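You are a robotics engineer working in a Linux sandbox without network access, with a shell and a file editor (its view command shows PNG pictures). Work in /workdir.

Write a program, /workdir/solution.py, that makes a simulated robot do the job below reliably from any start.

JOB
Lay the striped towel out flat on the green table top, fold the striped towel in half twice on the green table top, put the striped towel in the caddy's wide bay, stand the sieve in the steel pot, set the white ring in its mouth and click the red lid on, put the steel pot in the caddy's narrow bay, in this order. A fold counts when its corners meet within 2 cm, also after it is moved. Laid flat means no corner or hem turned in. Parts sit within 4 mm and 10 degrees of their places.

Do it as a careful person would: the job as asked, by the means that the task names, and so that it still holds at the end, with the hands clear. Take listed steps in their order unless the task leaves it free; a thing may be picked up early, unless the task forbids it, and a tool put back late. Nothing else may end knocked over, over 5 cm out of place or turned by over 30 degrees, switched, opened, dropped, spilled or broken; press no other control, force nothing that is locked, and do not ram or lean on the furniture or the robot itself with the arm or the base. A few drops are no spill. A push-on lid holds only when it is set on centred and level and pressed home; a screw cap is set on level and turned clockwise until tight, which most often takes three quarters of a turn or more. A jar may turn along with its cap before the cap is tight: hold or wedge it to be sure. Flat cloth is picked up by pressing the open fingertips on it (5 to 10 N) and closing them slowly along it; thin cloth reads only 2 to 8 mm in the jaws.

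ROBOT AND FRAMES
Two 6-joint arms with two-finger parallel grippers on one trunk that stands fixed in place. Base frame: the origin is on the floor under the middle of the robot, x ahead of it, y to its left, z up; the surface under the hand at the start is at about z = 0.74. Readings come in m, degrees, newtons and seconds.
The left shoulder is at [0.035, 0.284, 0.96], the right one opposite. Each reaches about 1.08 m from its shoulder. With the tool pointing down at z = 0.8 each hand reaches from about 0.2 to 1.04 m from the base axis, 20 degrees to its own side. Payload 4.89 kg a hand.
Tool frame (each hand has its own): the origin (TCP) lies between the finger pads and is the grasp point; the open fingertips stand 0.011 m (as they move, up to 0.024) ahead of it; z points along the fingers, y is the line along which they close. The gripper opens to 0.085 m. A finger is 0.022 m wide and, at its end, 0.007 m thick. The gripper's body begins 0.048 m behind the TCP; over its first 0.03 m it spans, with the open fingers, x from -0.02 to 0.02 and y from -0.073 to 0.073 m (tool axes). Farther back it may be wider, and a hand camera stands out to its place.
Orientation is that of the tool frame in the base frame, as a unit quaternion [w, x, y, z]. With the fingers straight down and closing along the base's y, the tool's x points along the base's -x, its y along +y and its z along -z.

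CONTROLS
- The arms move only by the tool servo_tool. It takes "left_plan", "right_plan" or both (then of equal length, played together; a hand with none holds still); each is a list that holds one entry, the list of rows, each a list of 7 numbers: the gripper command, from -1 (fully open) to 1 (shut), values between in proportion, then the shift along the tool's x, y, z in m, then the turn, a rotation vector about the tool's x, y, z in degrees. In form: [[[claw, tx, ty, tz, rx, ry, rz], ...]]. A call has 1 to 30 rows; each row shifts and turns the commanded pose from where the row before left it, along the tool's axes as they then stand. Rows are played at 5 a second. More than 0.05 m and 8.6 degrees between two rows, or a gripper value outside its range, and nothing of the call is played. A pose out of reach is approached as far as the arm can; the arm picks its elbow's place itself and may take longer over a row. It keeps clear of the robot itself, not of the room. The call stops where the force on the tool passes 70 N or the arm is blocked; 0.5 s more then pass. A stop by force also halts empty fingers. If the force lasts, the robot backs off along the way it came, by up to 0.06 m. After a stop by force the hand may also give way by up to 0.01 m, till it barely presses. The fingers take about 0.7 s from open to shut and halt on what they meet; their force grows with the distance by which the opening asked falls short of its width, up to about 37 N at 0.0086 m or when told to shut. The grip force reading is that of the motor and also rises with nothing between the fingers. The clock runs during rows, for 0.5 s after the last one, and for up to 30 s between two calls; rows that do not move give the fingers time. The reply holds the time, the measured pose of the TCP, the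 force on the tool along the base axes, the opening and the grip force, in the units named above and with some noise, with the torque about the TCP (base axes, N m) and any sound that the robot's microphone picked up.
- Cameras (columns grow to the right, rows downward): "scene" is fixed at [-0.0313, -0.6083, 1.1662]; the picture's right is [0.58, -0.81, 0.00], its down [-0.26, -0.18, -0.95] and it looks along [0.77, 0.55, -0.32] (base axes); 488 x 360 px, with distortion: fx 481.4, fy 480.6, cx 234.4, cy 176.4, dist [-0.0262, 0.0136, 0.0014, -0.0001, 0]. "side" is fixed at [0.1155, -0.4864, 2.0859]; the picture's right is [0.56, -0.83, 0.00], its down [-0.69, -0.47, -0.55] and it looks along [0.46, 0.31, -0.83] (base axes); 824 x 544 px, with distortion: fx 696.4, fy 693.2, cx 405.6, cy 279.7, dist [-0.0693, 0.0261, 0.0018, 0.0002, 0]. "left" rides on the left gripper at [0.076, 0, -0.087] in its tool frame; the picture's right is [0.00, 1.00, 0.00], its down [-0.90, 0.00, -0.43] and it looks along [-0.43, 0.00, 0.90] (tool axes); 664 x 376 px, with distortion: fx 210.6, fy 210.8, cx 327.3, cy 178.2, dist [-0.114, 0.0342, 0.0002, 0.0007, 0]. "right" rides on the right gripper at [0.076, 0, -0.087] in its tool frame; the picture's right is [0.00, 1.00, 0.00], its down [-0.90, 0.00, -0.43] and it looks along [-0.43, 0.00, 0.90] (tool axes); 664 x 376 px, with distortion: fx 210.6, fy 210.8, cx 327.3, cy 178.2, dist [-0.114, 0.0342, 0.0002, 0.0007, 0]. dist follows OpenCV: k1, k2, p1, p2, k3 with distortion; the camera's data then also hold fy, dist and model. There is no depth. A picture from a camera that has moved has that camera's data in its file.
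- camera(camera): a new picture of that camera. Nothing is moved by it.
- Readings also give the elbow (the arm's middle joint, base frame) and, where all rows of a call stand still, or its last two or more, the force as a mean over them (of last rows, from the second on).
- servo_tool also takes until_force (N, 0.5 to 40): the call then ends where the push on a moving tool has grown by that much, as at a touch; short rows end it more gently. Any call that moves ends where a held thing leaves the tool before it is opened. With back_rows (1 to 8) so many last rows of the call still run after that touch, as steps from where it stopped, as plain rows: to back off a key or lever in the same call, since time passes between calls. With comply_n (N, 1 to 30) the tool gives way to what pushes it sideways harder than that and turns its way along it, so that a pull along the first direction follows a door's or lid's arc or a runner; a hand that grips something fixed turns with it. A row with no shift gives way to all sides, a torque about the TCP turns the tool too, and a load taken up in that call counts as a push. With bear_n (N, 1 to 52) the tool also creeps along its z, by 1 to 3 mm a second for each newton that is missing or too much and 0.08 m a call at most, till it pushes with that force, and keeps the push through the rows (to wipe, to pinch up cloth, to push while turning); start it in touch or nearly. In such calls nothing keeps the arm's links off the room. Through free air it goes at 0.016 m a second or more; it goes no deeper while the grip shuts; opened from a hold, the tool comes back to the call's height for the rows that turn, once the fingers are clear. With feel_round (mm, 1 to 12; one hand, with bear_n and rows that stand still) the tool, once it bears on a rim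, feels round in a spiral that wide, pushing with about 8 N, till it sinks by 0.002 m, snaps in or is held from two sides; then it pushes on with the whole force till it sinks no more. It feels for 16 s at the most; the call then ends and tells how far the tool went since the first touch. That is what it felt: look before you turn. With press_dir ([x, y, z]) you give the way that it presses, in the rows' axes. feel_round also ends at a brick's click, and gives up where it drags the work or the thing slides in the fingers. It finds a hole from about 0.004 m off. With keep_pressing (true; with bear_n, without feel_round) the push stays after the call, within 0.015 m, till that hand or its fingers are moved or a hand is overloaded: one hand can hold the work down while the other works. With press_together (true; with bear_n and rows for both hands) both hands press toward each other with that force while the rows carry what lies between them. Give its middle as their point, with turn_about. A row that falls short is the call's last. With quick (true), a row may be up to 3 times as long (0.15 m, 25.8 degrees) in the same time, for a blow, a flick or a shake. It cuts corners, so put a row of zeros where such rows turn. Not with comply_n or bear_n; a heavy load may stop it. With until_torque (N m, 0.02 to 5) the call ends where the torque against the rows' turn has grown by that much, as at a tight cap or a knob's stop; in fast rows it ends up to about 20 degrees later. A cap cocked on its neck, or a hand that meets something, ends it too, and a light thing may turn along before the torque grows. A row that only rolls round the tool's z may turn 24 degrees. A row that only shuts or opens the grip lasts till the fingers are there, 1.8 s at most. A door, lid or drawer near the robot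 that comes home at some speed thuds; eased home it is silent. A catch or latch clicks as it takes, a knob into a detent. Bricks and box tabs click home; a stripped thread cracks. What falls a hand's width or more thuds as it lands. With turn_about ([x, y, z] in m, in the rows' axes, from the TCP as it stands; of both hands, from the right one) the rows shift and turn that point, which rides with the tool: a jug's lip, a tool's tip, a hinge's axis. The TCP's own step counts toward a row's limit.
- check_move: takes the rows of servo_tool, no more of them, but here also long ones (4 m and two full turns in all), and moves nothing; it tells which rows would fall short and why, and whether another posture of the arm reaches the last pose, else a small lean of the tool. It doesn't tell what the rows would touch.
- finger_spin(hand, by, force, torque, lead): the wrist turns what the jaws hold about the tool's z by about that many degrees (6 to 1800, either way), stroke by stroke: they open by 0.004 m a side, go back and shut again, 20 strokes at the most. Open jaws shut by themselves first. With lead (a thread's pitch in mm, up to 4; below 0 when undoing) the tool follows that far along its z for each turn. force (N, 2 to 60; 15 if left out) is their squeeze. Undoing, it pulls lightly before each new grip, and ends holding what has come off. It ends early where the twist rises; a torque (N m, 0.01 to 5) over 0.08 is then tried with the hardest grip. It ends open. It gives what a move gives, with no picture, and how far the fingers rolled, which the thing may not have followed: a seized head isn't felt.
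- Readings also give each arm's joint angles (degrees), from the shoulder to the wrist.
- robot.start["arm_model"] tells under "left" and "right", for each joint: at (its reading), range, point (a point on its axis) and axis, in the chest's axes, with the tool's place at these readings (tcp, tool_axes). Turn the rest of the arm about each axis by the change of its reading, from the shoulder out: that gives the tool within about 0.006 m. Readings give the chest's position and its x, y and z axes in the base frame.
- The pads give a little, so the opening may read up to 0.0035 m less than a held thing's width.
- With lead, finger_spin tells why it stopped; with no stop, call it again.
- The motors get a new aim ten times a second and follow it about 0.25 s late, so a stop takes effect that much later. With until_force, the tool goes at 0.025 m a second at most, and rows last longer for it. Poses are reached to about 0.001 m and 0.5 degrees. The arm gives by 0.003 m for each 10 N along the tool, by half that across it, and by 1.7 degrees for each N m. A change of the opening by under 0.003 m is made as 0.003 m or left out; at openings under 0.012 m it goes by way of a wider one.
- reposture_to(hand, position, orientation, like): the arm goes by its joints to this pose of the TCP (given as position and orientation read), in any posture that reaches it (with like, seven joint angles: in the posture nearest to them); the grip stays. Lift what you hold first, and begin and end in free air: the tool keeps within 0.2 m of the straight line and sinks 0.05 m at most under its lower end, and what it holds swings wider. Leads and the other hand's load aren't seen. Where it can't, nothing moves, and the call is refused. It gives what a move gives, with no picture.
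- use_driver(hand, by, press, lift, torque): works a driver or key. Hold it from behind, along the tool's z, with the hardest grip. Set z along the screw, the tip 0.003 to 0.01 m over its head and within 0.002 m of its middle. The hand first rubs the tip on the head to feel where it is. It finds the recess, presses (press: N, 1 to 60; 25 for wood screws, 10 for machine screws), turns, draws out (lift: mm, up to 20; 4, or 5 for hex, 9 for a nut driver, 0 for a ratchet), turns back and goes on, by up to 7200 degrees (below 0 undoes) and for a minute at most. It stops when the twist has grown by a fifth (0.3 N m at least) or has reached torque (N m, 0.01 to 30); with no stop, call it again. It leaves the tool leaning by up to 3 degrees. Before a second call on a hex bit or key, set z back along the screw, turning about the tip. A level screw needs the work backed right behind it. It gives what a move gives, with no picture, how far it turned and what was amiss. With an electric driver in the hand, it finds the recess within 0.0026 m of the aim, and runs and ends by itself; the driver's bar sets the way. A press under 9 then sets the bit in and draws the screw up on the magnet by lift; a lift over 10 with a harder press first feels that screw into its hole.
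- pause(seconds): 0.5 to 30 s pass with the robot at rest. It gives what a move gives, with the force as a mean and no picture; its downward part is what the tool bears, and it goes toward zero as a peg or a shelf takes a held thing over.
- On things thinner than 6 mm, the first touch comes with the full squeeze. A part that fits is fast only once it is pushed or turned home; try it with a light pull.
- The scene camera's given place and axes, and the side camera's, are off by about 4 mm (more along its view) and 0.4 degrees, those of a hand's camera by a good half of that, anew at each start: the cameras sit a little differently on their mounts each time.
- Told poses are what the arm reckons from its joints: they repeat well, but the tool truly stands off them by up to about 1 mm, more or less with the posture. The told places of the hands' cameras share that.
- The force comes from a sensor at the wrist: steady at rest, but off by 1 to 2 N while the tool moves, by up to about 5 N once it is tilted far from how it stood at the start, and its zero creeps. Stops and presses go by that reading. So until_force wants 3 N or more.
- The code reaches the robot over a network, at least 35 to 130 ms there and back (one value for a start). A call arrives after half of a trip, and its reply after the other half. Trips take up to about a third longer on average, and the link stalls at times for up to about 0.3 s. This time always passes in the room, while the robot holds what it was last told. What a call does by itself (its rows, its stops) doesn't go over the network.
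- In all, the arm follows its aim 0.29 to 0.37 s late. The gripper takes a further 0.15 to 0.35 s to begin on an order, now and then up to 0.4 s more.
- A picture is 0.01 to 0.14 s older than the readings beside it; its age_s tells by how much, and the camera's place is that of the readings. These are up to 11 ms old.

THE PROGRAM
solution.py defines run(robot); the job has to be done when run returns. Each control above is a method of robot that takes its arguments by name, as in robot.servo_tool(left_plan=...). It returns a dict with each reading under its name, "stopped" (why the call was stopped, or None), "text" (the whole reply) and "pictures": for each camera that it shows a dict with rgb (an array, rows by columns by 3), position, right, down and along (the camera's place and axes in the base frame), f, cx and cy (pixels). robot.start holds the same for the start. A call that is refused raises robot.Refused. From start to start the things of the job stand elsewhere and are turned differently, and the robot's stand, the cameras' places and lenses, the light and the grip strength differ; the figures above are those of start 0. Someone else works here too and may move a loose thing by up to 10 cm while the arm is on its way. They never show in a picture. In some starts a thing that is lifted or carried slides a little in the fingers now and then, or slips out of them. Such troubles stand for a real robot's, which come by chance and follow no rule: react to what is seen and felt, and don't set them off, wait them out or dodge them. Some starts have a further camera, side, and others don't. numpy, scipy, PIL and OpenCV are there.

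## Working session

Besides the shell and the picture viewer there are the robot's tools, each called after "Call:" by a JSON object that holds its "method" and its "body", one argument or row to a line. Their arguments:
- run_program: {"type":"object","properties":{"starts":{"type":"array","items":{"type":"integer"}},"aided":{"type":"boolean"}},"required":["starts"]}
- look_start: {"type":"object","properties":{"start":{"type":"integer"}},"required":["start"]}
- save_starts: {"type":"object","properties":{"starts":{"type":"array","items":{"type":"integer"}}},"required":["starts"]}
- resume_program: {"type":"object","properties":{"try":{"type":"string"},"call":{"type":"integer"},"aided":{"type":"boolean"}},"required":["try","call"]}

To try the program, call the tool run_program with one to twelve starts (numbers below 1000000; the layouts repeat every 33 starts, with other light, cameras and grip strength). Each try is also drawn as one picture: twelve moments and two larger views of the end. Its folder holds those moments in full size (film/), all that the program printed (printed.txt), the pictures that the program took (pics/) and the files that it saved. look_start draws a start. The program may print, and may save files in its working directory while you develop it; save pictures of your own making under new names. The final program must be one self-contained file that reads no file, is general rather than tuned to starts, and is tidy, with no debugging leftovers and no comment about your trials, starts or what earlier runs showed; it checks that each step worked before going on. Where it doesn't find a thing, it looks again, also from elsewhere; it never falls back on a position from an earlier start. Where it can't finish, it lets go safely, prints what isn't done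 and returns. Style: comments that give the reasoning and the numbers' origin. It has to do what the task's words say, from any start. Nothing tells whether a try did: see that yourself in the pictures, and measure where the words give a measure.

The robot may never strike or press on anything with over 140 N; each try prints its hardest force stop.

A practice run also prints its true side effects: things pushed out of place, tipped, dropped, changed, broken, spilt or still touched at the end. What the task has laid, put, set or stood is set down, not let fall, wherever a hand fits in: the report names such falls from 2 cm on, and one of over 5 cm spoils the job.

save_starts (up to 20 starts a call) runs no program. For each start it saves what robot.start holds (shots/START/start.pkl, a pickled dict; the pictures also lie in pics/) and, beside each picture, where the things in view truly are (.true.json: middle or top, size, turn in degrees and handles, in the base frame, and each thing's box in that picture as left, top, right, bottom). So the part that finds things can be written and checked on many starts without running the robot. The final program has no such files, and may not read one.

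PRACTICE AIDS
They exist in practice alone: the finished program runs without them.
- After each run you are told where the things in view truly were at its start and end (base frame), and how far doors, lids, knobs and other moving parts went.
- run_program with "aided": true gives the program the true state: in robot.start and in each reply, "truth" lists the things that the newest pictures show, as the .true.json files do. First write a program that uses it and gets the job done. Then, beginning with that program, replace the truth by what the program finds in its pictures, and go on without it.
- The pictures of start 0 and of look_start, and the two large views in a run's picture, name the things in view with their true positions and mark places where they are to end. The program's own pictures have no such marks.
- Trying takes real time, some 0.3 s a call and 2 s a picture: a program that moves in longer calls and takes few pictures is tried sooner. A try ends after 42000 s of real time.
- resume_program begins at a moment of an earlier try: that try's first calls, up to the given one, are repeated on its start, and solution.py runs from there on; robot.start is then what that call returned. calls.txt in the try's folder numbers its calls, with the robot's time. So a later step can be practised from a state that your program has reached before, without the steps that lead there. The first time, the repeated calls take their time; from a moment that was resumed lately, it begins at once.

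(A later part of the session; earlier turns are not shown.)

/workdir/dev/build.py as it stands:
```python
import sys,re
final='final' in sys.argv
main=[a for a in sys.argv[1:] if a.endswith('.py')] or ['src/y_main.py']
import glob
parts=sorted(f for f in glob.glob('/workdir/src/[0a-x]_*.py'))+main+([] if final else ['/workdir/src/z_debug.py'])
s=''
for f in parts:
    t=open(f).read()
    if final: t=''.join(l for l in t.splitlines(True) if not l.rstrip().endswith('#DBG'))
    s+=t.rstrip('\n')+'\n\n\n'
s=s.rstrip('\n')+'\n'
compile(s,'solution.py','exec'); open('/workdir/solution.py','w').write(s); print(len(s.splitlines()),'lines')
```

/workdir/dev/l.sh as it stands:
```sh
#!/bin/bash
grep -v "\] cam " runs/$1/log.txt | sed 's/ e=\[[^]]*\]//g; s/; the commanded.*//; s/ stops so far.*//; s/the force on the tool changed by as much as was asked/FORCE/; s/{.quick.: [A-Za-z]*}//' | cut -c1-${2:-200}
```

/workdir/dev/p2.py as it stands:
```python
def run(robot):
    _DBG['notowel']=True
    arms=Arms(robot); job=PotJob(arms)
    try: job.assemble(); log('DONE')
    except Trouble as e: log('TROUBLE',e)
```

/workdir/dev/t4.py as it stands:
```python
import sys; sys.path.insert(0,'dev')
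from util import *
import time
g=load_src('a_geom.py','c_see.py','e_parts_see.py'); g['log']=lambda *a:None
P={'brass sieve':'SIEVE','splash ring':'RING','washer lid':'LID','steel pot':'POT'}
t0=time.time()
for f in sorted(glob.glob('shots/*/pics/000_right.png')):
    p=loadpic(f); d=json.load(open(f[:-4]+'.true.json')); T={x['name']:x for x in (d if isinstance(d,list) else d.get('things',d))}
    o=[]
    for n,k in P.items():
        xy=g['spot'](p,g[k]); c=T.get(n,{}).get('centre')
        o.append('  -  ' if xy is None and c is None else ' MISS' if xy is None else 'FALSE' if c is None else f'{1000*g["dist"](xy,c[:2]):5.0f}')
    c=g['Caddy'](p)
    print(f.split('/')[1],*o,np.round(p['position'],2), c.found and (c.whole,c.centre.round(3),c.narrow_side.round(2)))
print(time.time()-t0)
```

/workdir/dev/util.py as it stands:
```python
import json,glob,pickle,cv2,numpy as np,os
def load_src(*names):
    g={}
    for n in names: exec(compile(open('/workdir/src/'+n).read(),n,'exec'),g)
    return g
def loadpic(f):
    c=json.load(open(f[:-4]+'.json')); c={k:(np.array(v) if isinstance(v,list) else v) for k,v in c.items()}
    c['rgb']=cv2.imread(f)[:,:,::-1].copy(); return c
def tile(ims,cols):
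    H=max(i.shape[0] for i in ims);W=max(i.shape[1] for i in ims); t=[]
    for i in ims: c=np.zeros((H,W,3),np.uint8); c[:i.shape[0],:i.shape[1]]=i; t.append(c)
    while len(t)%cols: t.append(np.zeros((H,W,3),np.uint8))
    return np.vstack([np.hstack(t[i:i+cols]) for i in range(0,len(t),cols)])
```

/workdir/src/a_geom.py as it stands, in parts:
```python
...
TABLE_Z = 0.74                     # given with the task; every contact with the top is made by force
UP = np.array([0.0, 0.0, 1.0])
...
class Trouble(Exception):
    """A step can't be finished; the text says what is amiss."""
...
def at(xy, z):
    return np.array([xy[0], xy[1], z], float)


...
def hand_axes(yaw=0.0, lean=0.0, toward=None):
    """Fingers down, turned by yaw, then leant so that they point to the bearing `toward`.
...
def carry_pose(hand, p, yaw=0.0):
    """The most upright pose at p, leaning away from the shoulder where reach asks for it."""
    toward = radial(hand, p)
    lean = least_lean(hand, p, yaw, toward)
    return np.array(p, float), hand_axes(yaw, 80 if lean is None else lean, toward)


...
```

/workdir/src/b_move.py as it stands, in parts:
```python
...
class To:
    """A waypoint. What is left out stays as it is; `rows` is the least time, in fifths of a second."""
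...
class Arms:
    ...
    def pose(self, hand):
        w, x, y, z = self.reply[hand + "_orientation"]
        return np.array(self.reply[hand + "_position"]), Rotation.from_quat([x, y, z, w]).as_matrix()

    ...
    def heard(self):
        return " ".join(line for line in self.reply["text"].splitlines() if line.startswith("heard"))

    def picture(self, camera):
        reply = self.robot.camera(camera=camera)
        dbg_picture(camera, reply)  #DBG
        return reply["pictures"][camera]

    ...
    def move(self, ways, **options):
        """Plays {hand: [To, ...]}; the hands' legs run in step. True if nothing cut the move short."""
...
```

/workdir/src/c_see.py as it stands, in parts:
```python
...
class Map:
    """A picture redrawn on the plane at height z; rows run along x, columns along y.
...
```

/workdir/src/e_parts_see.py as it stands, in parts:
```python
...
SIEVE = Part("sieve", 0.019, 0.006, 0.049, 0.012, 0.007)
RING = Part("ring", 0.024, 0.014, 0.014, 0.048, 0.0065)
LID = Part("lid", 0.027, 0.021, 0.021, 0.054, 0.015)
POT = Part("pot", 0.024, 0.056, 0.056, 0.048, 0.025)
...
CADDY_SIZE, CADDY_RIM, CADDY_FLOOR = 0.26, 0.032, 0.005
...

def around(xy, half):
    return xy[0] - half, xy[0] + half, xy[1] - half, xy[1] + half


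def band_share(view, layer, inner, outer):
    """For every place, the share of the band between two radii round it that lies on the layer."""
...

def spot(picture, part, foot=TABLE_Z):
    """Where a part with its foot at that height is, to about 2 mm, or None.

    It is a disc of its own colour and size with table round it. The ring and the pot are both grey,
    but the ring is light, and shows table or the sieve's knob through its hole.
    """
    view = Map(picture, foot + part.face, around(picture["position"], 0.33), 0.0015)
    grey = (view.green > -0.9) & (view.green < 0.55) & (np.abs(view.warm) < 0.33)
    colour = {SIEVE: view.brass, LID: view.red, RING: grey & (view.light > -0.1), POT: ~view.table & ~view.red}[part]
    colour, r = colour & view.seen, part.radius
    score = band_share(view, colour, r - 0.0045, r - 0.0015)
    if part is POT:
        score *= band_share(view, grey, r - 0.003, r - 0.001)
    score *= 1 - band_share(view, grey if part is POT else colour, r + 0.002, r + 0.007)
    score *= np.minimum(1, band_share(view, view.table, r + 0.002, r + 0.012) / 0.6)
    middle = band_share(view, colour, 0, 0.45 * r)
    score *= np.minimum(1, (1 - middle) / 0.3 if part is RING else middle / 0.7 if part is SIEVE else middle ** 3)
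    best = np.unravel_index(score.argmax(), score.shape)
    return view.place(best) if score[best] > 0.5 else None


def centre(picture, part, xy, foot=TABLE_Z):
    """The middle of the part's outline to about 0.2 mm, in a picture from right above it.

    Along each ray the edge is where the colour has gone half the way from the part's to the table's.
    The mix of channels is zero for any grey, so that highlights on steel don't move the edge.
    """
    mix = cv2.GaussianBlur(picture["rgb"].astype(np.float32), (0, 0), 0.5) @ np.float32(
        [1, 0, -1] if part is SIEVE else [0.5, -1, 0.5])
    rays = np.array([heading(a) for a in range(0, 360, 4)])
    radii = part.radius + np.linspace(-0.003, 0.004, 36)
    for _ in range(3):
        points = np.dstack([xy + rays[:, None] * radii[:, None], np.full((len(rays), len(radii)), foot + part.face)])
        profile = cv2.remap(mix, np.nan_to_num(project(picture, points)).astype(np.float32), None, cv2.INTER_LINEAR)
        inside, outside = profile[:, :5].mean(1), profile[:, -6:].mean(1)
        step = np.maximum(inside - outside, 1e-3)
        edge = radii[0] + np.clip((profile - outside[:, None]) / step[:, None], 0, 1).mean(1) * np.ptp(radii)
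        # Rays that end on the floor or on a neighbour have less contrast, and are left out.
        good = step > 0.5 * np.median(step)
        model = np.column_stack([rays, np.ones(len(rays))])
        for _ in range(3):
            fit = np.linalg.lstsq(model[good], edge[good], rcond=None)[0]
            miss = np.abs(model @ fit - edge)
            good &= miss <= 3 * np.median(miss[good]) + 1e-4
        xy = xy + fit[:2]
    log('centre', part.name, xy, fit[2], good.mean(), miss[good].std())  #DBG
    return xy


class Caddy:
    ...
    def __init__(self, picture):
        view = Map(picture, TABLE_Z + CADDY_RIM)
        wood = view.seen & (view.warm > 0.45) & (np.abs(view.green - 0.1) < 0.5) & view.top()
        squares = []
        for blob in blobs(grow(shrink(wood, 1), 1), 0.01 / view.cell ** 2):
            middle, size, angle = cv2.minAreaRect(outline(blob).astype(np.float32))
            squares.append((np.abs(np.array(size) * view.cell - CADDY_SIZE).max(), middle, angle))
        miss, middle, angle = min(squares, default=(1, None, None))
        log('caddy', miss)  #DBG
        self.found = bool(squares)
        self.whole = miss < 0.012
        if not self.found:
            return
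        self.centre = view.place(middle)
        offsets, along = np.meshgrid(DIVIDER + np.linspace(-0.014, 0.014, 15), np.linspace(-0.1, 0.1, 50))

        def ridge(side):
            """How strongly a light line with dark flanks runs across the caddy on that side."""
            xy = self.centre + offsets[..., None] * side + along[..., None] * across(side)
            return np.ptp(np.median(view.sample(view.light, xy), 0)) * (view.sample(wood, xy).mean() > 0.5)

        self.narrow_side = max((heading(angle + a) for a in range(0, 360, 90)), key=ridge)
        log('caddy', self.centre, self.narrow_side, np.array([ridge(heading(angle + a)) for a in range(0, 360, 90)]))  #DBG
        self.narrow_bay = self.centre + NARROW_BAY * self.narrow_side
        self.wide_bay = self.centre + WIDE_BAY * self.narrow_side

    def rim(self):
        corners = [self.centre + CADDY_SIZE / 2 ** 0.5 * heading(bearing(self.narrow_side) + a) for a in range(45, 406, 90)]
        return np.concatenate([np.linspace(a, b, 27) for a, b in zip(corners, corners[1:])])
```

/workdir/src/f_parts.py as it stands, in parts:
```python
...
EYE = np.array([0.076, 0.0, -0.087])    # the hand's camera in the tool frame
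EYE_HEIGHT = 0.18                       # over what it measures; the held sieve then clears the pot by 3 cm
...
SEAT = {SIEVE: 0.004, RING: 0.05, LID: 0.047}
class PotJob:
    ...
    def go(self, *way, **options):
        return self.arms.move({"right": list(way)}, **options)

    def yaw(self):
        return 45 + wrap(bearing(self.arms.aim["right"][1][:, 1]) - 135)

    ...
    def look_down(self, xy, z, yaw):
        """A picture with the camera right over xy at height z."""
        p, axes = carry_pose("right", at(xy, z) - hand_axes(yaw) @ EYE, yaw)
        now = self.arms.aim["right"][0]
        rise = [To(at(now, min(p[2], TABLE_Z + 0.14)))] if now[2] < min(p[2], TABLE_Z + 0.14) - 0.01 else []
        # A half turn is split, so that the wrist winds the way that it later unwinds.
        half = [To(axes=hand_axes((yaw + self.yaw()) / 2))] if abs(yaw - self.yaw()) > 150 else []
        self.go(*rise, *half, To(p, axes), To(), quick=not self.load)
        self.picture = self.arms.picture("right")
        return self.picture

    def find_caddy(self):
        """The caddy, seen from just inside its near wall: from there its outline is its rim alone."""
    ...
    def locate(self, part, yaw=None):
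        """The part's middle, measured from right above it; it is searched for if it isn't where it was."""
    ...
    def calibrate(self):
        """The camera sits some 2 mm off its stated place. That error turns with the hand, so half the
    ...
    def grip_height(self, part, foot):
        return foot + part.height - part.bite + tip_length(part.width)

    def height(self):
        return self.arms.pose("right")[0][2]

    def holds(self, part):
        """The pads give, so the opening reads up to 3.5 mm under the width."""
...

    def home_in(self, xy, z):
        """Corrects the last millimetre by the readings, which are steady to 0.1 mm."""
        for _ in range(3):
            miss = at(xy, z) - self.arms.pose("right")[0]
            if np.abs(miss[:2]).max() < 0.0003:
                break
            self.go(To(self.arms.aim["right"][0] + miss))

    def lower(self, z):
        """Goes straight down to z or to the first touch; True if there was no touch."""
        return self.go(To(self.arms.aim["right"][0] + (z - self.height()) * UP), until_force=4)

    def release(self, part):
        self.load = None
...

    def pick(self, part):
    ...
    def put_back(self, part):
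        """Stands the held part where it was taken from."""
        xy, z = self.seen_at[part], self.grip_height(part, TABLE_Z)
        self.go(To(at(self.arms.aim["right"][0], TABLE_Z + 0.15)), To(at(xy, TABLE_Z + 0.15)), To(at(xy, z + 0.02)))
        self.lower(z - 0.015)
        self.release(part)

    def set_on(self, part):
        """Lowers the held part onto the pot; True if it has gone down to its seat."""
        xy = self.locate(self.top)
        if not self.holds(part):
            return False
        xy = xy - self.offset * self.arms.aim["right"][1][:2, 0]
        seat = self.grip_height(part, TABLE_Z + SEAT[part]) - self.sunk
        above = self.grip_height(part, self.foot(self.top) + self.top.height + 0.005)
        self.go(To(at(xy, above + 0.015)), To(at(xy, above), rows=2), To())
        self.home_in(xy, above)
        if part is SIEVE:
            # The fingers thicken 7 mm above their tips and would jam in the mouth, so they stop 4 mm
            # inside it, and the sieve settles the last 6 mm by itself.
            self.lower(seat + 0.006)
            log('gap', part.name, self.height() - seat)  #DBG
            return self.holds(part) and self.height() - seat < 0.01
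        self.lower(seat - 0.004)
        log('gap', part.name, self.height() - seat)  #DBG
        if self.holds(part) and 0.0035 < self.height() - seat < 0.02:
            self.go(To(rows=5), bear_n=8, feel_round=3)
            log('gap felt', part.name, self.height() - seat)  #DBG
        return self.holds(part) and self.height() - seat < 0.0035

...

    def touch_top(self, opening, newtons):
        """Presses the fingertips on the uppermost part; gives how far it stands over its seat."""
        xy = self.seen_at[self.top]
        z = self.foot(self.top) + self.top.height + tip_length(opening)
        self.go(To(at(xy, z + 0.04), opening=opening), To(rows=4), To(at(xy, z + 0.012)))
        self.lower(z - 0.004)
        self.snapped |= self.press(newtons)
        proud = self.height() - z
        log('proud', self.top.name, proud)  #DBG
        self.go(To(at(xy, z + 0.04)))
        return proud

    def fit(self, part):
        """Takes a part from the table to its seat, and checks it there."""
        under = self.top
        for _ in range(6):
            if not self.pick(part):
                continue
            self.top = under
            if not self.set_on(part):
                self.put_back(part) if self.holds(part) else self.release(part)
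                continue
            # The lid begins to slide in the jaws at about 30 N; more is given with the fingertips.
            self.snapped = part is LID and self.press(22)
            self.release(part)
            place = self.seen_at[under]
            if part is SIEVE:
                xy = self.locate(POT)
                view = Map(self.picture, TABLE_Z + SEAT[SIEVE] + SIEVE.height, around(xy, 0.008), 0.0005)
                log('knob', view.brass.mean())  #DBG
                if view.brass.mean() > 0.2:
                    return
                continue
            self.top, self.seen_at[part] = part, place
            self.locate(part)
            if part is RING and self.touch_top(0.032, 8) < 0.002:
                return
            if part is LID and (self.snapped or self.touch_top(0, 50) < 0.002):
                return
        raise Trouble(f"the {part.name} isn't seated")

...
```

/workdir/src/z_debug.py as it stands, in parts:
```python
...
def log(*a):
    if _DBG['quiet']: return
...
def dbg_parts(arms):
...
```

Call:
{"method": "run_program", "body": {
  "starts": [1,2,3,5,10,16,22,26],
  "aided": true
}}

```text
start 1: the program ran to its end; ended at 130 s after 86 calls; force stops 0; side effects: none; picture: runs/012_start1/film.png
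truly, at the start (base frame, m): striped towel middle [0.885, 0.292, 0.76], its own corners [[0.782, 0.235, 0.761], [0.839, 0.297, 0.741], [0.993, 0.381, 0.741], [0.931, 0.208, 0.741]], 22% lying open; green table top top [0.875, 0.2, 0.74], turned -90.0 degrees; caddy's wide bay top [0.905, -0.163, 0.745], turned -90.0 degrees; steel pot middle [0.725, -0.175, 0.768], turned 165.0 degrees; brass sieve middle [0.653, -0.161, 0.764], turned 76.0 degrees; splash ring middle [0.721, -0.248, 0.747], turned -175.0 degrees; washer lid middle [0.679, -0.323, 0.75], turned 89.0 degrees; caddy's narrow bay top [0.905, -0.29, 0.745], turned -90.0 degrees; wooden caddy middle [0.905, -0.2, 0.756], turned -90.0 degrees
truly, at the end (base frame, m): striped towel middle [0.885, 0.292, 0.76], its own corners [[0.782, 0.235, 0.761], [0.839, 0.297, 0.741], [0.993, 0.381, 0.741], [0.931, 0.208, 0.741]], 22% lying open; green table top top [0.875, 0.2, 0.74], turned -90.0 degrees; caddy's wide bay top [0.905, -0.163, 0.745], turned -90.0 degrees; steel pot middle [0.906, -0.29, 0.773], turned 163.0 degrees; brass sieve middle [0.906, -0.29, 0.773], turned 77.0 degrees; splash ring middle [0.906, -0.289, 0.802], turned -176.0 degrees; washer lid middle [0.906, -0.29, 0.802], turned 89.0 degrees; caddy's narrow bay top [0.905, -0.29, 0.745], turned -90.0 degrees; wooden caddy middle [0.905, -0.2, 0.756], turned -90.0 degrees

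start 2: the program ran to its end; ended at 23 s after 20 calls; force stops 0; side effects: none; picture: runs/012_start2/film.png
truly, at the start (base frame, m): striped towel middle [0.968, 0.261, 0.76], its own corners [[0.838, 0.206, 0.758], [0.927, 0.228, 0.741], [1.053, 0.365, 0.741], [1.004, 0.356, 0.741]], 20% lying open; green table top top [0.875, 0.2, 0.74], turned -90.0 degrees; caddy's wide bay top [0.905, -0.163, 0.745], turned -90.0 degrees; steel pot middle [0.718, -0.111, 0.768], turned -159.0 degrees; brass sieve middle [0.667, -0.247, 0.764], turned 60.0 degrees; splash ring middle [0.624, -0.069, 0.747], turned -14.0 degrees; washer lid middle [0.669, -0.331, 0.75], turned 28.0 degrees; caddy's narrow bay top [0.905, -0.29, 0.745], turned -90.0 degrees; wooden caddy middle [0.905, -0.2, 0.756], turned -90.0 degrees
truly, at the end (base frame, m): striped towel middle [0.968, 0.261, 0.76], its own corners [[0.838, 0.206, 0.758], [0.927, 0.228, 0.741], [1.053, 0.365, 0.741], [1.004, 0.356, 0.741]], 20% lying open; green table top top [0.875, 0.2, 0.74], turned -90.0 degrees; caddy's wide bay top [0.905, -0.163, 0.745], turned -90.0 degrees; steel pot middle [0.718, -0.111, 0.768], turned -159.0 degrees; brass sieve middle [0.667, -0.247, 0.764], turned 60.0 degrees; splash ring middle [0.624, -0.069, 0.747], turned -14.0 degrees; washer lid middle [0.669, -0.331, 0.75], turned 28.0 degrees; caddy's narrow bay top [0.905, -0.29, 0.745], turned -90.0 degrees; wooden caddy middle [0.905, -0.2, 0.756], turned -90.0 degrees

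start 3: the program ran to its end; ended at 164 s after 107 calls; force stops 0; side effects: none; picture: runs/012_start3/film.png
truly, at the start (base frame, m): striped towel middle [0.922, 0.25, 0.762], its own corners [[0.818, 0.205, 0.743], [0.882, 0.26, 0.741], [1.029, 0.329, 0.741], [0.976, 0.196, 0.754]], 18% lying open; green table top top [0.875, 0.2, 0.74], turned -90.0 degrees; caddy's wide bay top [0.905, -0.163, 0.745], turned -90.0 degrees; steel pot middle [0.665, -0.089, 0.768], turned -34.0 degrees; brass sieve middle [0.704, -0.196, 0.764], turned 93.0 degrees; splash ring middle [0.638, -0.174, 0.747], turned -165.0 degrees; washer lid middle [0.699, -0.269, 0.75], turned -118.0 degrees; caddy's narrow bay top [0.905, -0.29, 0.745], turned -90.0 degrees; wooden caddy middle [0.905, -0.2, 0.756], turned -90.0 degrees
truly, at the end (base frame, m): striped towel middle [0.922, 0.25, 0.762], its own corners [[0.818, 0.205, 0.743], [0.882, 0.26, 0.741], [1.029, 0.329, 0.741], [0.976, 0.196, 0.754]], 18% lying open; green table top top [0.875, 0.2, 0.74], turned -90.0 degrees; caddy's wide bay top [0.905, -0.163, 0.745], turned -90.0 degrees; steel pot middle [0.906, -0.288, 0.773], turned -34.0 degrees; brass sieve middle [0.905, -0.288, 0.773], turned 94.0 degrees; splash ring middle [0.906, -0.288, 0.802], turned -171.0 degrees; washer lid middle [0.906, -0.288, 0.802], turned -118.0 degrees; caddy's narrow bay top [0.905, -0.29, 0.745], turned -90.0 degrees; wooden caddy middle [0.905, -0.2, 0.756], turned -90.0 degrees

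start 5: the program ran to its end; ended at 131 s after 87 calls; force stops 0; side effects: none; picture: runs/012_start5/film.png
truly, at the start (base frame, m): striped towel middle [0.899, 0.213, 0.757], its own corners [[0.785, 0.183, 0.744], [0.857, 0.223, 0.741], [1.022, 0.28, 0.741], [0.922, 0.129, 0.741]], 23% lying open; green table top top [0.875, 0.15, 0.74], turned -90.0 degrees; caddy's wide bay top [0.905, -0.213, 0.745], turned -90.0 degrees; steel pot middle [0.72, -0.126, 0.768], turned -80.0 degrees; brass sieve middle [0.69, -0.283, 0.764], turned -137.0 degrees; splash ring middle [0.696, -0.202, 0.747], turned -162.0 degrees; washer lid middle [0.69, -0.382, 0.75], turned 66.0 degrees; caddy's narrow bay top [0.905, -0.34, 0.745], turned -90.0 degrees
truly, at the end (base frame, m): striped towel middle [0.899, 0.213, 0.757], its own corners [[0.785, 0.183, 0.744], [0.857, 0.223, 0.741], [1.022, 0.28, 0.741], [0.922, 0.129, 0.741]], 23% lying open; green table top top [0.875, 0.15, 0.74], turned -90.0 degrees; caddy's wide bay top [0.905, -0.213, 0.745], turned -90.0 degrees; steel pot middle [0.904, -0.341, 0.773], turned -79.0 degrees; brass sieve middle [0.904, -0.341, 0.773], turned -133.0 degrees; splash ring middle [0.904, -0.341, 0.802], turned -164.0 degrees; washer lid middle [0.904, -0.341, 0.802], turned 73.0 degrees; caddy's narrow bay top [0.905, -0.34, 0.745], turned -90.0 degrees; wooden caddy middle [0.905, -0.25, 0.756], turned -90.0 degrees

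start 10: the program ran to its end; ended at 137 s after 93 calls; force stops 2, the hardest at 139 N; side effects: none; picture: runs/012_start10/film.png
truly, at the start (base frame, m): striped towel middle [0.907, 0.221, 0.762], its own corners [[0.802, 0.167, 0.744], [0.865, 0.23, 0.741], [1.012, 0.302, 0.741], [0.95, 0.155, 0.741]], 20% lying open; green table top top [0.875, 0.15, 0.74], turned -90.0 degrees; caddy's wide bay top [0.905, -0.213, 0.745], turned -90.0 degrees; steel pot middle [0.615, -0.201, 0.768], turned -80.0 degrees; brass sieve middle [0.717, -0.172, 0.764], turned -75.0 degrees; splash ring middle [0.694, -0.315, 0.747], turned -165.0 degrees; washer lid middle [0.717, -0.418, 0.75], turned -70.0 degrees; caddy's narrow bay top [0.905, -0.34, 0.745], turned -90.0 degrees
truly, at the end (base frame, m): striped towel middle [0.907, 0.221, 0.762], its own corners [[0.802, 0.167, 0.744], [0.865, 0.23, 0.741], [1.012, 0.302, 0.741], [0.95, 0.155, 0.741]], 20% lying open; green table top top [0.875, 0.15, 0.74], turned -90.0 degrees; caddy's wide bay top [0.905, -0.213, 0.745], turned -90.0 degrees; steel pot middle [0.905, -0.34, 0.773], turned -80.0 degrees; brass sieve middle [0.904, -0.339, 0.773], turned -76.0 degrees; splash ring middle [0.904, -0.34, 0.802], turned -164.0 degrees; washer lid middle [0.905, -0.34, 0.802], turned -70.0 degrees; caddy's narrow bay top [0.905, -0.34, 0.745], turned -90.0 degrees; wooden caddy middle [0.905, -0.25, 0.756], turned -90.0 degrees

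start 16: the program ran to its end; ended at 138 s after 89 calls; force stops 0; side effects: none; picture: runs/012_start16/film.png
truly, at the start (base frame, m): striped towel middle [0.852, 0.172, 0.762], its own corners [[0.741, 0.129, 0.749], [0.813, 0.181, 0.741], [0.977, 0.252, 0.741], [0.858, 0.241, 0.741]], 20% lying open; green table top top [0.875, 0.15, 0.74], turned -90.0 degrees; caddy's wide bay top [0.905, -0.213, 0.745], turned -90.0 degrees; steel pot middle [0.709, -0.12, 0.768], turned 140.0 degrees; brass sieve middle [0.723, -0.205, 0.764], turned 48.0 degrees; splash ring middle [0.659, -0.348, 0.747], turned 145.0 degrees; washer lid middle [0.644, -0.24, 0.75], turned -13.0 degrees; caddy's narrow bay top [0.905, -0.34, 0.745], turned -90.0 degrees
truly, at the end (base frame, m): striped towel middle [0.852, 0.172, 0.762], its own corners [[0.741, 0.129, 0.749], [0.813, 0.181, 0.741], [0.977, 0.252, 0.741], [0.858, 0.241, 0.741]], 20% lying open; green table top top [0.875, 0.15, 0.74], turned -90.0 degrees; caddy's wide bay top [0.905, -0.213, 0.745], turned -90.0 degrees; steel pot middle [0.902, -0.34, 0.773], turned 140.0 degrees; brass sieve middle [0.903, -0.341, 0.773], turned 50.0 degrees; splash ring middle [0.902, -0.34, 0.802], turned 147.0 degrees; washer lid middle [0.902, -0.34, 0.802], turned -13.0 degrees; caddy's narrow bay top [0.905, -0.34, 0.745], turned -90.0 degrees; wooden caddy middle [0.905, -0.25, 0.756], turned -90.0 degrees

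start 22: the program ran to its end; ended at 159 s after 119 calls; force stops 0; side effects: none; picture: runs/012_start22/film.png
truly, at the start (base frame, m): striped towel middle [0.962, 0.22, 0.76], its own corners [[0.849, 0.17, 0.755], [0.915, 0.236, 0.741], [1.085, 0.286, 0.741], [0.989, 0.128, 0.741]], 22% lying open; green table top top [0.925, 0.15, 0.74], turned -90.0 degrees; caddy's wide bay top [0.955, -0.213, 0.745], turned -90.0 degrees; steel pot middle [0.704, -0.271, 0.768], turned 83.0 degrees; brass sieve middle [0.769, -0.15, 0.764], turned -84.0 degrees; splash ring middle [0.776, -0.273, 0.747], turned 178.0 degrees; washer lid middle [0.762, -0.373, 0.75], turned 129.0 degrees; caddy's narrow bay top [0.955, -0.34, 0.745], turned -90.0 degrees
truly, at the end (base frame, m): striped towel middle [0.962, 0.22, 0.76], its own corners [[0.849, 0.17, 0.755], [0.915, 0.236, 0.741], [1.085, 0.286, 0.741], [0.989, 0.128, 0.741]], 22% lying open; green table top top [0.925, 0.15, 0.74], turned -90.0 degrees; caddy's wide bay top [0.955, -0.212, 0.745], turned -90.0 degrees; steel pot middle [0.953, -0.34, 0.773], turned 80.0 degrees; brass sieve middle [0.954, -0.341, 0.773], turned -90.0 degrees; splash ring middle [0.953, -0.341, 0.802], turned 173.0 degrees; washer lid middle [0.953, -0.34, 0.802], turned 127.0 degrees; caddy's narrow bay top [0.955, -0.34, 0.745], turned -90.0 degrees; wooden caddy middle [0.955, -0.25, 0.756], turned -90.0 degrees

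start 26: the program ran to its end; ended at 108 s after 83 calls; force stops 0; side effects: none; picture: runs/012_start26/film.png
truly, at the start (base frame, m): striped towel middle [0.904, 0.303, 0.759], its own corners [[0.792, 0.254, 0.758], [0.854, 0.303, 0.741], [1.026, 0.372, 0.741], [0.915, 0.401, 0.741]], 23% lying open; green table top top [0.875, 0.25, 0.74], turned -90.0 degrees; caddy's wide bay top [0.905, -0.113, 0.745], turned -90.0 degrees; steel pot middle [0.716, -0.06, 0.768], turned 174.0 degrees; brass sieve middle [0.634, -0.037, 0.764], turned -4.0 degrees; splash ring middle [0.708, -0.242, 0.747], turned -137.0 degrees; washer lid middle [0.69, -0.137, 0.75], turned -2.0 degrees; caddy's narrow bay top [0.905, -0.24, 0.745], turned -90.0 degrees; wooden caddy middle [0.905, -0.15, 0.756], turned -90.0 degrees
truly, at the end (base frame, m): striped towel middle [0.904, 0.303, 0.759], its own corners [[0.792, 0.254, 0.758], [0.854, 0.303, 0.741], [1.026, 0.372, 0.741], [0.915, 0.401, 0.741]], 23% lying open; green table top top [0.875, 0.25, 0.74], turned -90.0 degrees; caddy's wide bay top [0.905, -0.113, 0.745], turned -90.0 degrees; steel pot middle [0.904, -0.241, 0.773], turned 174.0 degrees; brass sieve middle [0.904, -0.241, 0.773], turned -2.0 degrees; splash ring middle [0.904, -0.241, 0.802], turned -136.0 degrees; washer lid middle [0.904, -0.241, 0.802], turned -2.0 degrees; caddy's narrow bay top [0.905, -0.24, 0.745], turned -90.0 degrees; wooden caddy middle [0.905, -0.15, 0.756], turned -90.0 degrees
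```

```bash
cd /workdir; for s in 1 2 3 5 10 16 22 26; do echo "== $s: $(grep -E '^(gap|proud|knob|floor|DONE|TROUBLE|bias)|heard|held thing' runs/012_start$s/log.txt | sed 's/.*heard/heard/; s/.*the held thing.*/LOST/' | tr '\n' ';')"; done
```

```text
== 1: bias [-0.0001, 0.0003];gap sieve 0.0061;knob 0.8301;gap ring 0.0055;gap felt ring -0.0017;proud ring 0.0004;gap lid 0.0167;gap felt lid 0.0006;heard: snap;floor 0.0;DONE;
== 2: bias [0.0013, 0.001];TROUBLE the sieve wasn't found standing on the table;
== 3: bias [-0.0038, -0.0022];gap sieve 0.006;knob 0.6951;gap ring 0.0058;gap felt ring -0.0001;proud ring -0.0001;gap lid 0.017;gap felt lid 0.0088;gap lid 0.0171;gap felt lid 0.0019;heard: snap;floor 0.0002;DONE;
== 5: bias [-0.0012, -0.0017];gap sieve 0.0058;knob 0.8503;gap ring 0.0059;gap felt ring -0.0018;proud ring 0.0009;gap lid 0.0167;gap felt lid 0.0014;heard: snap;floor 0.0004;DONE;
== 10: bias [0.0006, -0.0002];gap sieve 0.0059;knob 0.5473;gap ring -0.0001;proud ring -0.0001;gap lid 0.0085;gap felt lid 0.0007;heard: snap stops so far: 2, the hardest at 139 N;floor -0.0001;DONE;
== 16: bias [-0.0011, 0.0017];gap sieve 0.0056;knob 0.595;gap ring 0.0052;gap felt ring -0.0011;proud ring 0.0002;gap lid 0.0165;gap felt lid 0.0008;heard: snap;proud lid -0.0007;floor -0.0001;DONE;
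== 22: bias [0.0022, -0.0009];gap sieve 0.0055;knob 0.7438;gap ring 0.0057;gap felt ring -0.0002;proud ring -0.0004;gap lid 0.0169;gap felt lid 0.0085;gap lid 0.0167;gap felt lid 0.0028;heard: snap;floor -0.0004;DONE;
== 26: bias [0.0006, -0.0012];gap sieve 0.0057;knob 0.7491;gap ring -0.0;proud ring -0.0003;gap lid 0.0006;heard: snap;floor 0.0;DONE;
```

```bash
cd /workdir; grep -B4 -A3 "70 N (the\|passed its limit" runs/012_start10/log.txt | sed 's/ e=\[[^]]*\]//g' | cut -c1-330; echo; dev/l.sh 012_start1 330 | sed -n '/^centre ring/,$p' | head -42
```

```text
caddy 0.0956
caddy [0.7908, 0.5314] [0.1211, -0.9926] [0.11569999903440475, 0.0, 0.0, 0.12229999899864197]
caddy 1
[1] t=2.1 +2.1 10 rows {'quick': True} | r [0.6511, 0.179, 1.06] F=[-2.3, 1.1, 0.5] w=0.0853 !! stopped in row 7 (right hand): the force on the tool passed its limit at 139 N (the readings are from after the stop) (hand on the other arm); the commanded pose is now the measured one right hand out of reach, approached as far as th
[2] cam right
caddy 0.0969
caddy [0.797, 0.5292] [-0.0814, -0.9967] [0.05950000137090683, 0.013100000098347664, 0.2029999941587448, 0.07689999788999557]
[3] t=3.3 +1.2 6 rows {'quick': True} | r [0.6657, 0.2196, 1.0704] F=[-0.6, 3.4, 3.4] w=0.0853 !! stopped in row 3 (left hand): the force on the tool passed its limit at 84 N (the readings are from after the stop) (hand on the other arm); the commanded pose is now the measured one right hand out of reach, approached as far as th
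[4] cam right
caddy 0.1618
caddy [0.7955, 0.4959] [0.0227, 0.9997] [0.0, 0.0, 0.0, 0.0]

centre ring [0.722, -0.2476] 0.0245 0.9889 0.0001
   PART ring err mm [1.0, 0.2]
[25] t=31.7 +2.4 6 rows  | r [0.7219, -0.2479, 0.7825] F=[0.1, -0.5, 0.4] w=0.0643
[26] t=33.0 +1.3 1 rows {'until_force': 4} | r [0.7218, -0.2479, 0.769] F=[0.0, -0.3, 0.1] w=0.0643
[27] t=35.6 +2.6 3 rows  | r [0.7218, -0.2479, 0.7691] F=[-0.2, -0.1, 0.4] w=0.0472
[28] t=37.9 +2.3 8 rows  | r [0.7838, -0.1263, 0.8899] F=[-0.2, -0.8, -0.4] w=0.0472
centre pot [0.7257, -0.1749] 0.0246 0.9889 0.0001
   PART pot err mm [0.8, -0.2]
[30] t=39.8 +1.9 5 rows  | r [0.7259, -0.1757, 0.8301] F=[-0.1, -0.4, 0.5] w=0.0472
[31] t=40.7 +0.9 1 rows  | r [0.7259, -0.1756, 0.8302] F=[-0.1, -0.3, 0.5] w=0.0472
[32] t=41.6 +0.9 1 rows  | r [0.7252, -0.1745, 0.8291] F=[-0.3, -0.4, 0.2] w=0.0472
[33] t=42.5 +0.9 1 rows  | r [0.7261, -0.1756, 0.8301] F=[-0.2, 0.3, -0.2] w=0.0472
[34] t=43.7 +1.2 1 rows {'until_force': 4} | r [0.7262, -0.1756, 0.8246] F=[0.4, -0.2, -0.1] w=0.0472 !! stopped in row 1 (right hand): FORCE
gap ring 0.0055
[35] t=50.2 +6.5 5 rows {'bear_n': 8, 'feel_round': 3} | r [0.7234, -0.1746, 0.8174] F=[-0.3, -0.2, 7.0] w=0.0472 !! stopped in row 5 (right hand): it sank and bears again, or is held from two sides
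gap felt ring -0.0017
[36] t=51.5 +1.3 1 rows  | r [0.7234, -0.1745, 0.8174] F=[0.3, -0.3, 0.2] w=0.0604
[37] t=52.8 +1.3 3 rows  | r [0.7231, -0.1745, 0.852] F=[0.2, 0.3, -0.4] w=0.0604
[38] t=54.1 +1.3 3 rows  | r [0.7836, -0.1274, 0.8997] F=[0.1, 0.0, -0.1] w=0.0604
centre ring [0.724, -0.1744] 0.0244 0.9889 0.0001
   PART ring err mm [1.0, 0.4]
[40] t=56.4 +2.3 7 rows  | r [0.7238, -0.1744, 0.8418] F=[-0.1, -0.4, -0.2] w=0.0324
[41] t=57.9 +1.5 1 rows {'until_force': 4} | r [0.7244, -0.1745, 0.8276] F=[-0.6, 0.1, 1.4] w=0.0324 !! stopped in row 1 (right hand): FORCE
[42] t=59.9 +2.0 6 rows {'bear_n': 8} | r [0.7247, -0.1745, 0.8274] F=[-1.9, -0.4, 7.0] w=0.0328
[43] t=60.8 +0.9 1 rows  | r [0.7247, -0.1745, 0.8276] F=[-0.9, 0.0, 3.4] w=0.0324
proud ring 0.0004
[44] t=61.7 +0.9 1 rows  | r [0.7242, -0.1745, 0.8658] F=[0.2, 0.0, -0.1] w=0.0324
   TRUE sieve [0.724, -0.176, 0.768] 0 [0.744, 0.793]
   TRUE ring [0.723, -0.175, 0.797] 0 [0.79, 0.804]
   TRUE lid [0.679, -0.323, 0.75] 0 [0.74, 0.761]
   TRUE pot [0.723, -0.175, 0.768] 0 [0.74, 0.796]
[46] t=63.0 +1.3 3 rows  | r [0.7385, -0.2724, 0.8522] F=[0.2, 0.5, 0.0] w=0.0324
centre lid [0.6799, -0.3232] 0.0272 1.0 0.0
   PART lid err mm [1.0, -0.5]
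[48] t=65.3 +2.3 5 rows  | r [0.6796, -0.3237, 0.786] F=[0.2, -1.0, 0.2] w=0.0704
[49] t=66.2 +0.9 1 rows  | r [0.6797, -0.3234, 0.7882] F=[-0.4, -0.1, 0.1] w=0.0704
[50] t=67.1 +0.9 1 rows  | r [0.6805, -0.3236, 0.7883] F=[-0.4, -0.1, 0.1] w=0.0704
[51] t=68.0 +0.9 1 rows  | r [0.6796, -0.3235, 0.7882] F=[0.2, -0.2, 0.0] w=0.0704
[52] t=69.6 +1.6 1 rows {'until_force': 4} | r [0.6795, -0.3234, 0.7662] F=[0.4, -0.2, 0.3] w=0.0704
[53] t=72.2 +2.6 3 rows  | r [0.6794, -0.3234, 0.7663] F=[0.3, -0.2, 0.5] w=0.0536
[54] t=74.7 +2.5 9 rows  | r [0.7811, -0.1255, 0.8956] F=[0.0, -0.9, 0.8] w=0.0536
centre ring [0.7239, -0.1745] 0.0244 0.9778 0.0001
```

```bash
cd /workdir; python3 - <<'E'
import sys; sys.path.insert(0,'dev')
from util import *
g=load_src('a_geom.py','c_see.py','e_parts_see.py'); g['log']=lambda *a:None
ims=[]
for f in sorted(glob.glob(f'runs/012_start2/pics/*right.png'))[2:9]:
    p=loadpic(f); print(f,p['position'].round(3),g['spot'](p,g['SIEVE']))
    m=g['Map'](p,0.746,g['around']((0.667,-0.247),0.035),0.0004)
    ims.append(np.vstack([m.rgb[:,:,::-1], np.dstack([m.red,m.table,m.brass]).astype(np.uint8)*255]))
cv2.imwrite('dev/m.png',tile(ims,7))
E
```

```text
runs/012_start2/pics/004_right.png [ 0.681 -0.221  1.059] None
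runs/012_start2/pics/007_right.png [ 0.718 -0.111  0.975] None
runs/012_start2/pics/009_right.png [ 0.72  -0.111  0.975] None
runs/012_start2/pics/012_right.png [ 0.681 -0.221  1.059] None
runs/012_start2/pics/014_right.png [ 0.701 -0.021  1.059] None
runs/012_start2/pics/016_right.png [ 0.66  -0.351  1.059] [ 0.6649 -0.2458]
runs/012_start2/pics/019_right.png [ 0.666 -0.246  0.925] None
```

View /workdir/dev/m.png

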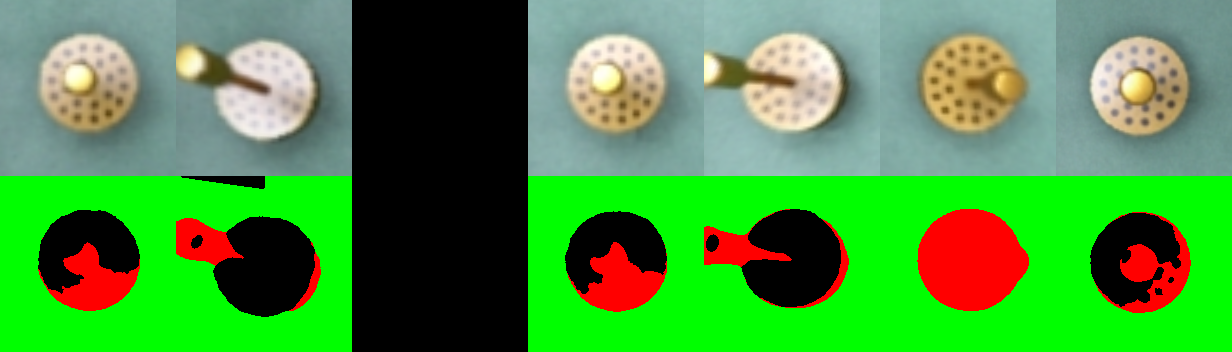

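```bash
cd /workdir
python3 - <<'E'
s=open('src/e_parts_see.py').read()
a=s.index("def spot("); b=s.index("def centre(")
s=s[:a]+'''def spot(picture, part, foot=TABLE_Z):
    """Where a part with its foot at that height is, to about 2 mm, or None.

    It is a disc of its own size and colour. The ring is light and has a hole. The pot has a grey rim
    round whatever it mirrors. Glare may bleach the sieve's disc, but some brass always shows.
    """
    view = Map(picture, foot + part.face, around(picture["position"], 0.33), 0.0015)
    grey = view.seen & (view.green > -0.9) & (view.green < 0.55) & (np.abs(view.warm) < 0.33)
    other = view.seen & ~view.table & ~view.red
    colour, r = {SIEVE: other, POT: other, LID: view.seen & view.red, RING: grey & (view.light > -0.1)}[part], part.radius

    def share(layer, inner, outer, enough=1.0):
        return np.minimum(1, band_share(view, layer, inner, outer) / enough)

    score = share(colour, r - 0.0045, r - 0.0015) * share(~(grey if part is POT else colour), r + 0.002, r + 0.007)
    score *= share(~colour, 0, 0.45 * r, 0.3) if part is RING else share(colour, 0, 0.45 * r) ** 3
    if part is POT:
        score *= share(grey, r - 0.003, r - 0.001)
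    if part is SIEVE:
        score *= share(view.brass, 0, 0.03, 0.03)
    if part is not LID:
        score *= share(view.table, r + 0.002, r + 0.012, 0.6)
    best = np.unravel_index(score.argmax(), score.shape)
    return view.place(best) if score[best] > 0.5 else None


'''+s[b:]
s=s.replace("[1, 0, -1] if part is SIEVE","[1, -0.9, 0] if part is SIEVE")
s=s.replace("""    The mix of channels is zero for any grey, so that highlights on steel don't move the edge.""","""    The mix of channels is about zero for any grey, so that highlights on metal don't move the edge.""")
s=s.replace("view = Map(picture, TABLE_Z + CADDY_RIM)","view = Map(picture, TABLE_Z + CADDY_RIM, (0.5, 1.26, -0.6, RIGHT_HANDS_SIDE + 0.1))")
s=s.replace('''def around(xy, half):''','''# The right hand works no further left than this, well away from the parked left one.
RIGHT_HANDS_SIDE = 0.15


def around(xy, half):''')
open('src/e_parts_see.py','w').write(s)
s=open('src/f_parts.py').read()
s=s.replace('''        return self.arms.move({"right": list(way)}, **options)
''','''        whole = self.arms.move({"right": list(way)}, **options)
        self.snapped |= any(word in self.arms.heard() for word in ("snap", "click"))
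        return whole
''')
s=s.replace('''        p, axes = carry_pose("right", at(xy, z) - hand_axes(yaw) @ EYE, yaw)
''','''        p, axes = carry_pose("right", (xy[0], min(xy[1], RIGHT_HANDS_SIDE), z) - hand_axes(yaw) @ EYE, yaw)
''')
a=s.index("    def home_in("); b=s.index("    def lower(")
s=s[:a]+'''    def home_in(self, xy, z):
        """Takes out what the rows' rounding has left; the arm doesn't answer to less than 0.6 mm."""
        miss = at(xy, z) - self.arms.pose("right")[0]
        if np.abs(miss[:2]).max() > 0.0006:
            self.go(To(self.arms.aim["right"][0] + 0.8 * miss))

'''+s[b:]
a=s.index("        if self.holds(part) and 0.0035 <"); b=s.index("    def touch_top(")
s=s[:a]+'''        # The play is under half a millimetre, so the way in is mostly found by feel; the lid has to
        # find it twice, over the ring and over the pot's rim.
        for _ in range(3):
            if self.holds(part) and 0.004 < self.height() - seat < 0.02:
                self.go(To(rows=5), bear_n=8, feel_round=3)
                log('gap felt', part.name, self.height() - seat)  #DBG
        return self.holds(part) and self.height() - seat < 0.004

    def press(self, newtons):
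        """Bears down, then takes back the arm's give of 0.3 mm for each newton."""
        self.go(To(rows=6), bear_n=newtons)
        self.go(To(self.arms.aim["right"][0] + 0.0003 * newtons * UP))

'''+s[b:]
s=s.replace("        self.snapped |= self.press(newtons)\n","        self.press(newtons)\n")
a=s.index("    def fit(")
s=s[:a]+'''    def fit(self, part, under):
        """Takes a part to its seat on the part under it, and checks it there."""
        for _ in range(6):
            if self.load is not part and not self.pick(part):
                continue
            self.top, self.snapped = under, False
            if not self.set_on(part):
                self.put_back(part) if self.holds(part) else self.release(part)
                continue
            if part is LID:
                # It begins to slide in the jaws at about 30 N; more is given with the fingertips.
                self.press(22)
            self.release(part)
            if part is SIEVE:
                xy = self.locate(POT)
                knob = Map(self.picture, TABLE_Z + SEAT[SIEVE] + SIEVE.height, around(xy, 0.006), 0.0005)
                log('knob', (knob.warm > 0.27).mean())  #DBG
                if (knob.warm > 0.27).mean() > 0.3:
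                    return
                continue
            self.top, self.seen_at[part] = part, self.seen_at[under]
            self.locate(part)
            # Opened by 32 mm, the fingertips stand on the ring's flange.
            if part is RING and self.touch_top(0.032, 8) < 0.002:
                return
            if part is LID and (self.snapped or self.touch_top(0, 50) < 0.002):
                return
        raise Trouble(f"the {part.name} isn't seated")

    def assemble(self):
        self.find_caddy()
        self.calibrate()
        for part, under in ((SIEVE, POT), (RING, POT), (LID, RING)):
            self.fit(part, under)
            dbg_parts(self.arms)  #DBG

    def stow(self):
        """Lifts the pot by its lid, which also tries the lid, and stands it in the narrow bay."""
        foot = TABLE_Z + CADDY_FLOOR + SEAT[LID]
        for _ in range(4):
            caddy = self.find_caddy()
            if not self.pick(LID):
                continue
            floor = self.grip_height(LID, foot) - self.sunk
            xy, clear = caddy.narrow_bay - hand_axes(0)[:2, :2] @ self.bias, floor + CADDY_RIM + 0.01
            self.go(To(at(self.arms.aim["right"][0], clear), rows=3), To(at(xy, clear), rows=8), To())
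            if not self.holds(LID):
                self.release(LID)
                continue
            if self.lower(floor - 0.006):
                # Nothing has met the floor, so the lid has come off by itself.
                self.seen_at[RING] = self.seen_at[LID]
                self.fit(LID, RING)
                continue
            log('floor', self.height() - floor)  #DBG
            if self.height() > floor + 0.012:
                self.put_back(LID)
                continue
            self.release(LID)
            place = spot(self.look_down(xy, foot + LID.face + EYE_HEIGHT, self.yaw()), LID, foot)
            dbg_parts(self.arms)  #DBG
            if place is not None and abs((place - xy) @ caddy.narrow_side) < 0.015:
                return
        raise Trouble("the pot isn't in the narrow bay")
'''
s=s.replace("xy, z = self.seen_at[part], self.grip_height(part, TABLE_Z)","xy, z = self.seen_at[part], self.grip_height(part, self.foot(part))")
open('src/f_parts.py','w').write(s)
E
sed -i 's/try: job.assemble(); log/try: arms.move({"left":[PARKED["left"]]},quick=True); job.assemble(); job.stow(); log/' dev/p2.py
python3 dev/t4.py | awk '{print $2,$3,$4,$5}' | tr ' ' '\n' | awk '$1=="MISS"{m++} $1+0>15{f++} END{print m,f}'; python3 dev/build.py dev/p2.py
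```

```text
16 1
1216 lines
```

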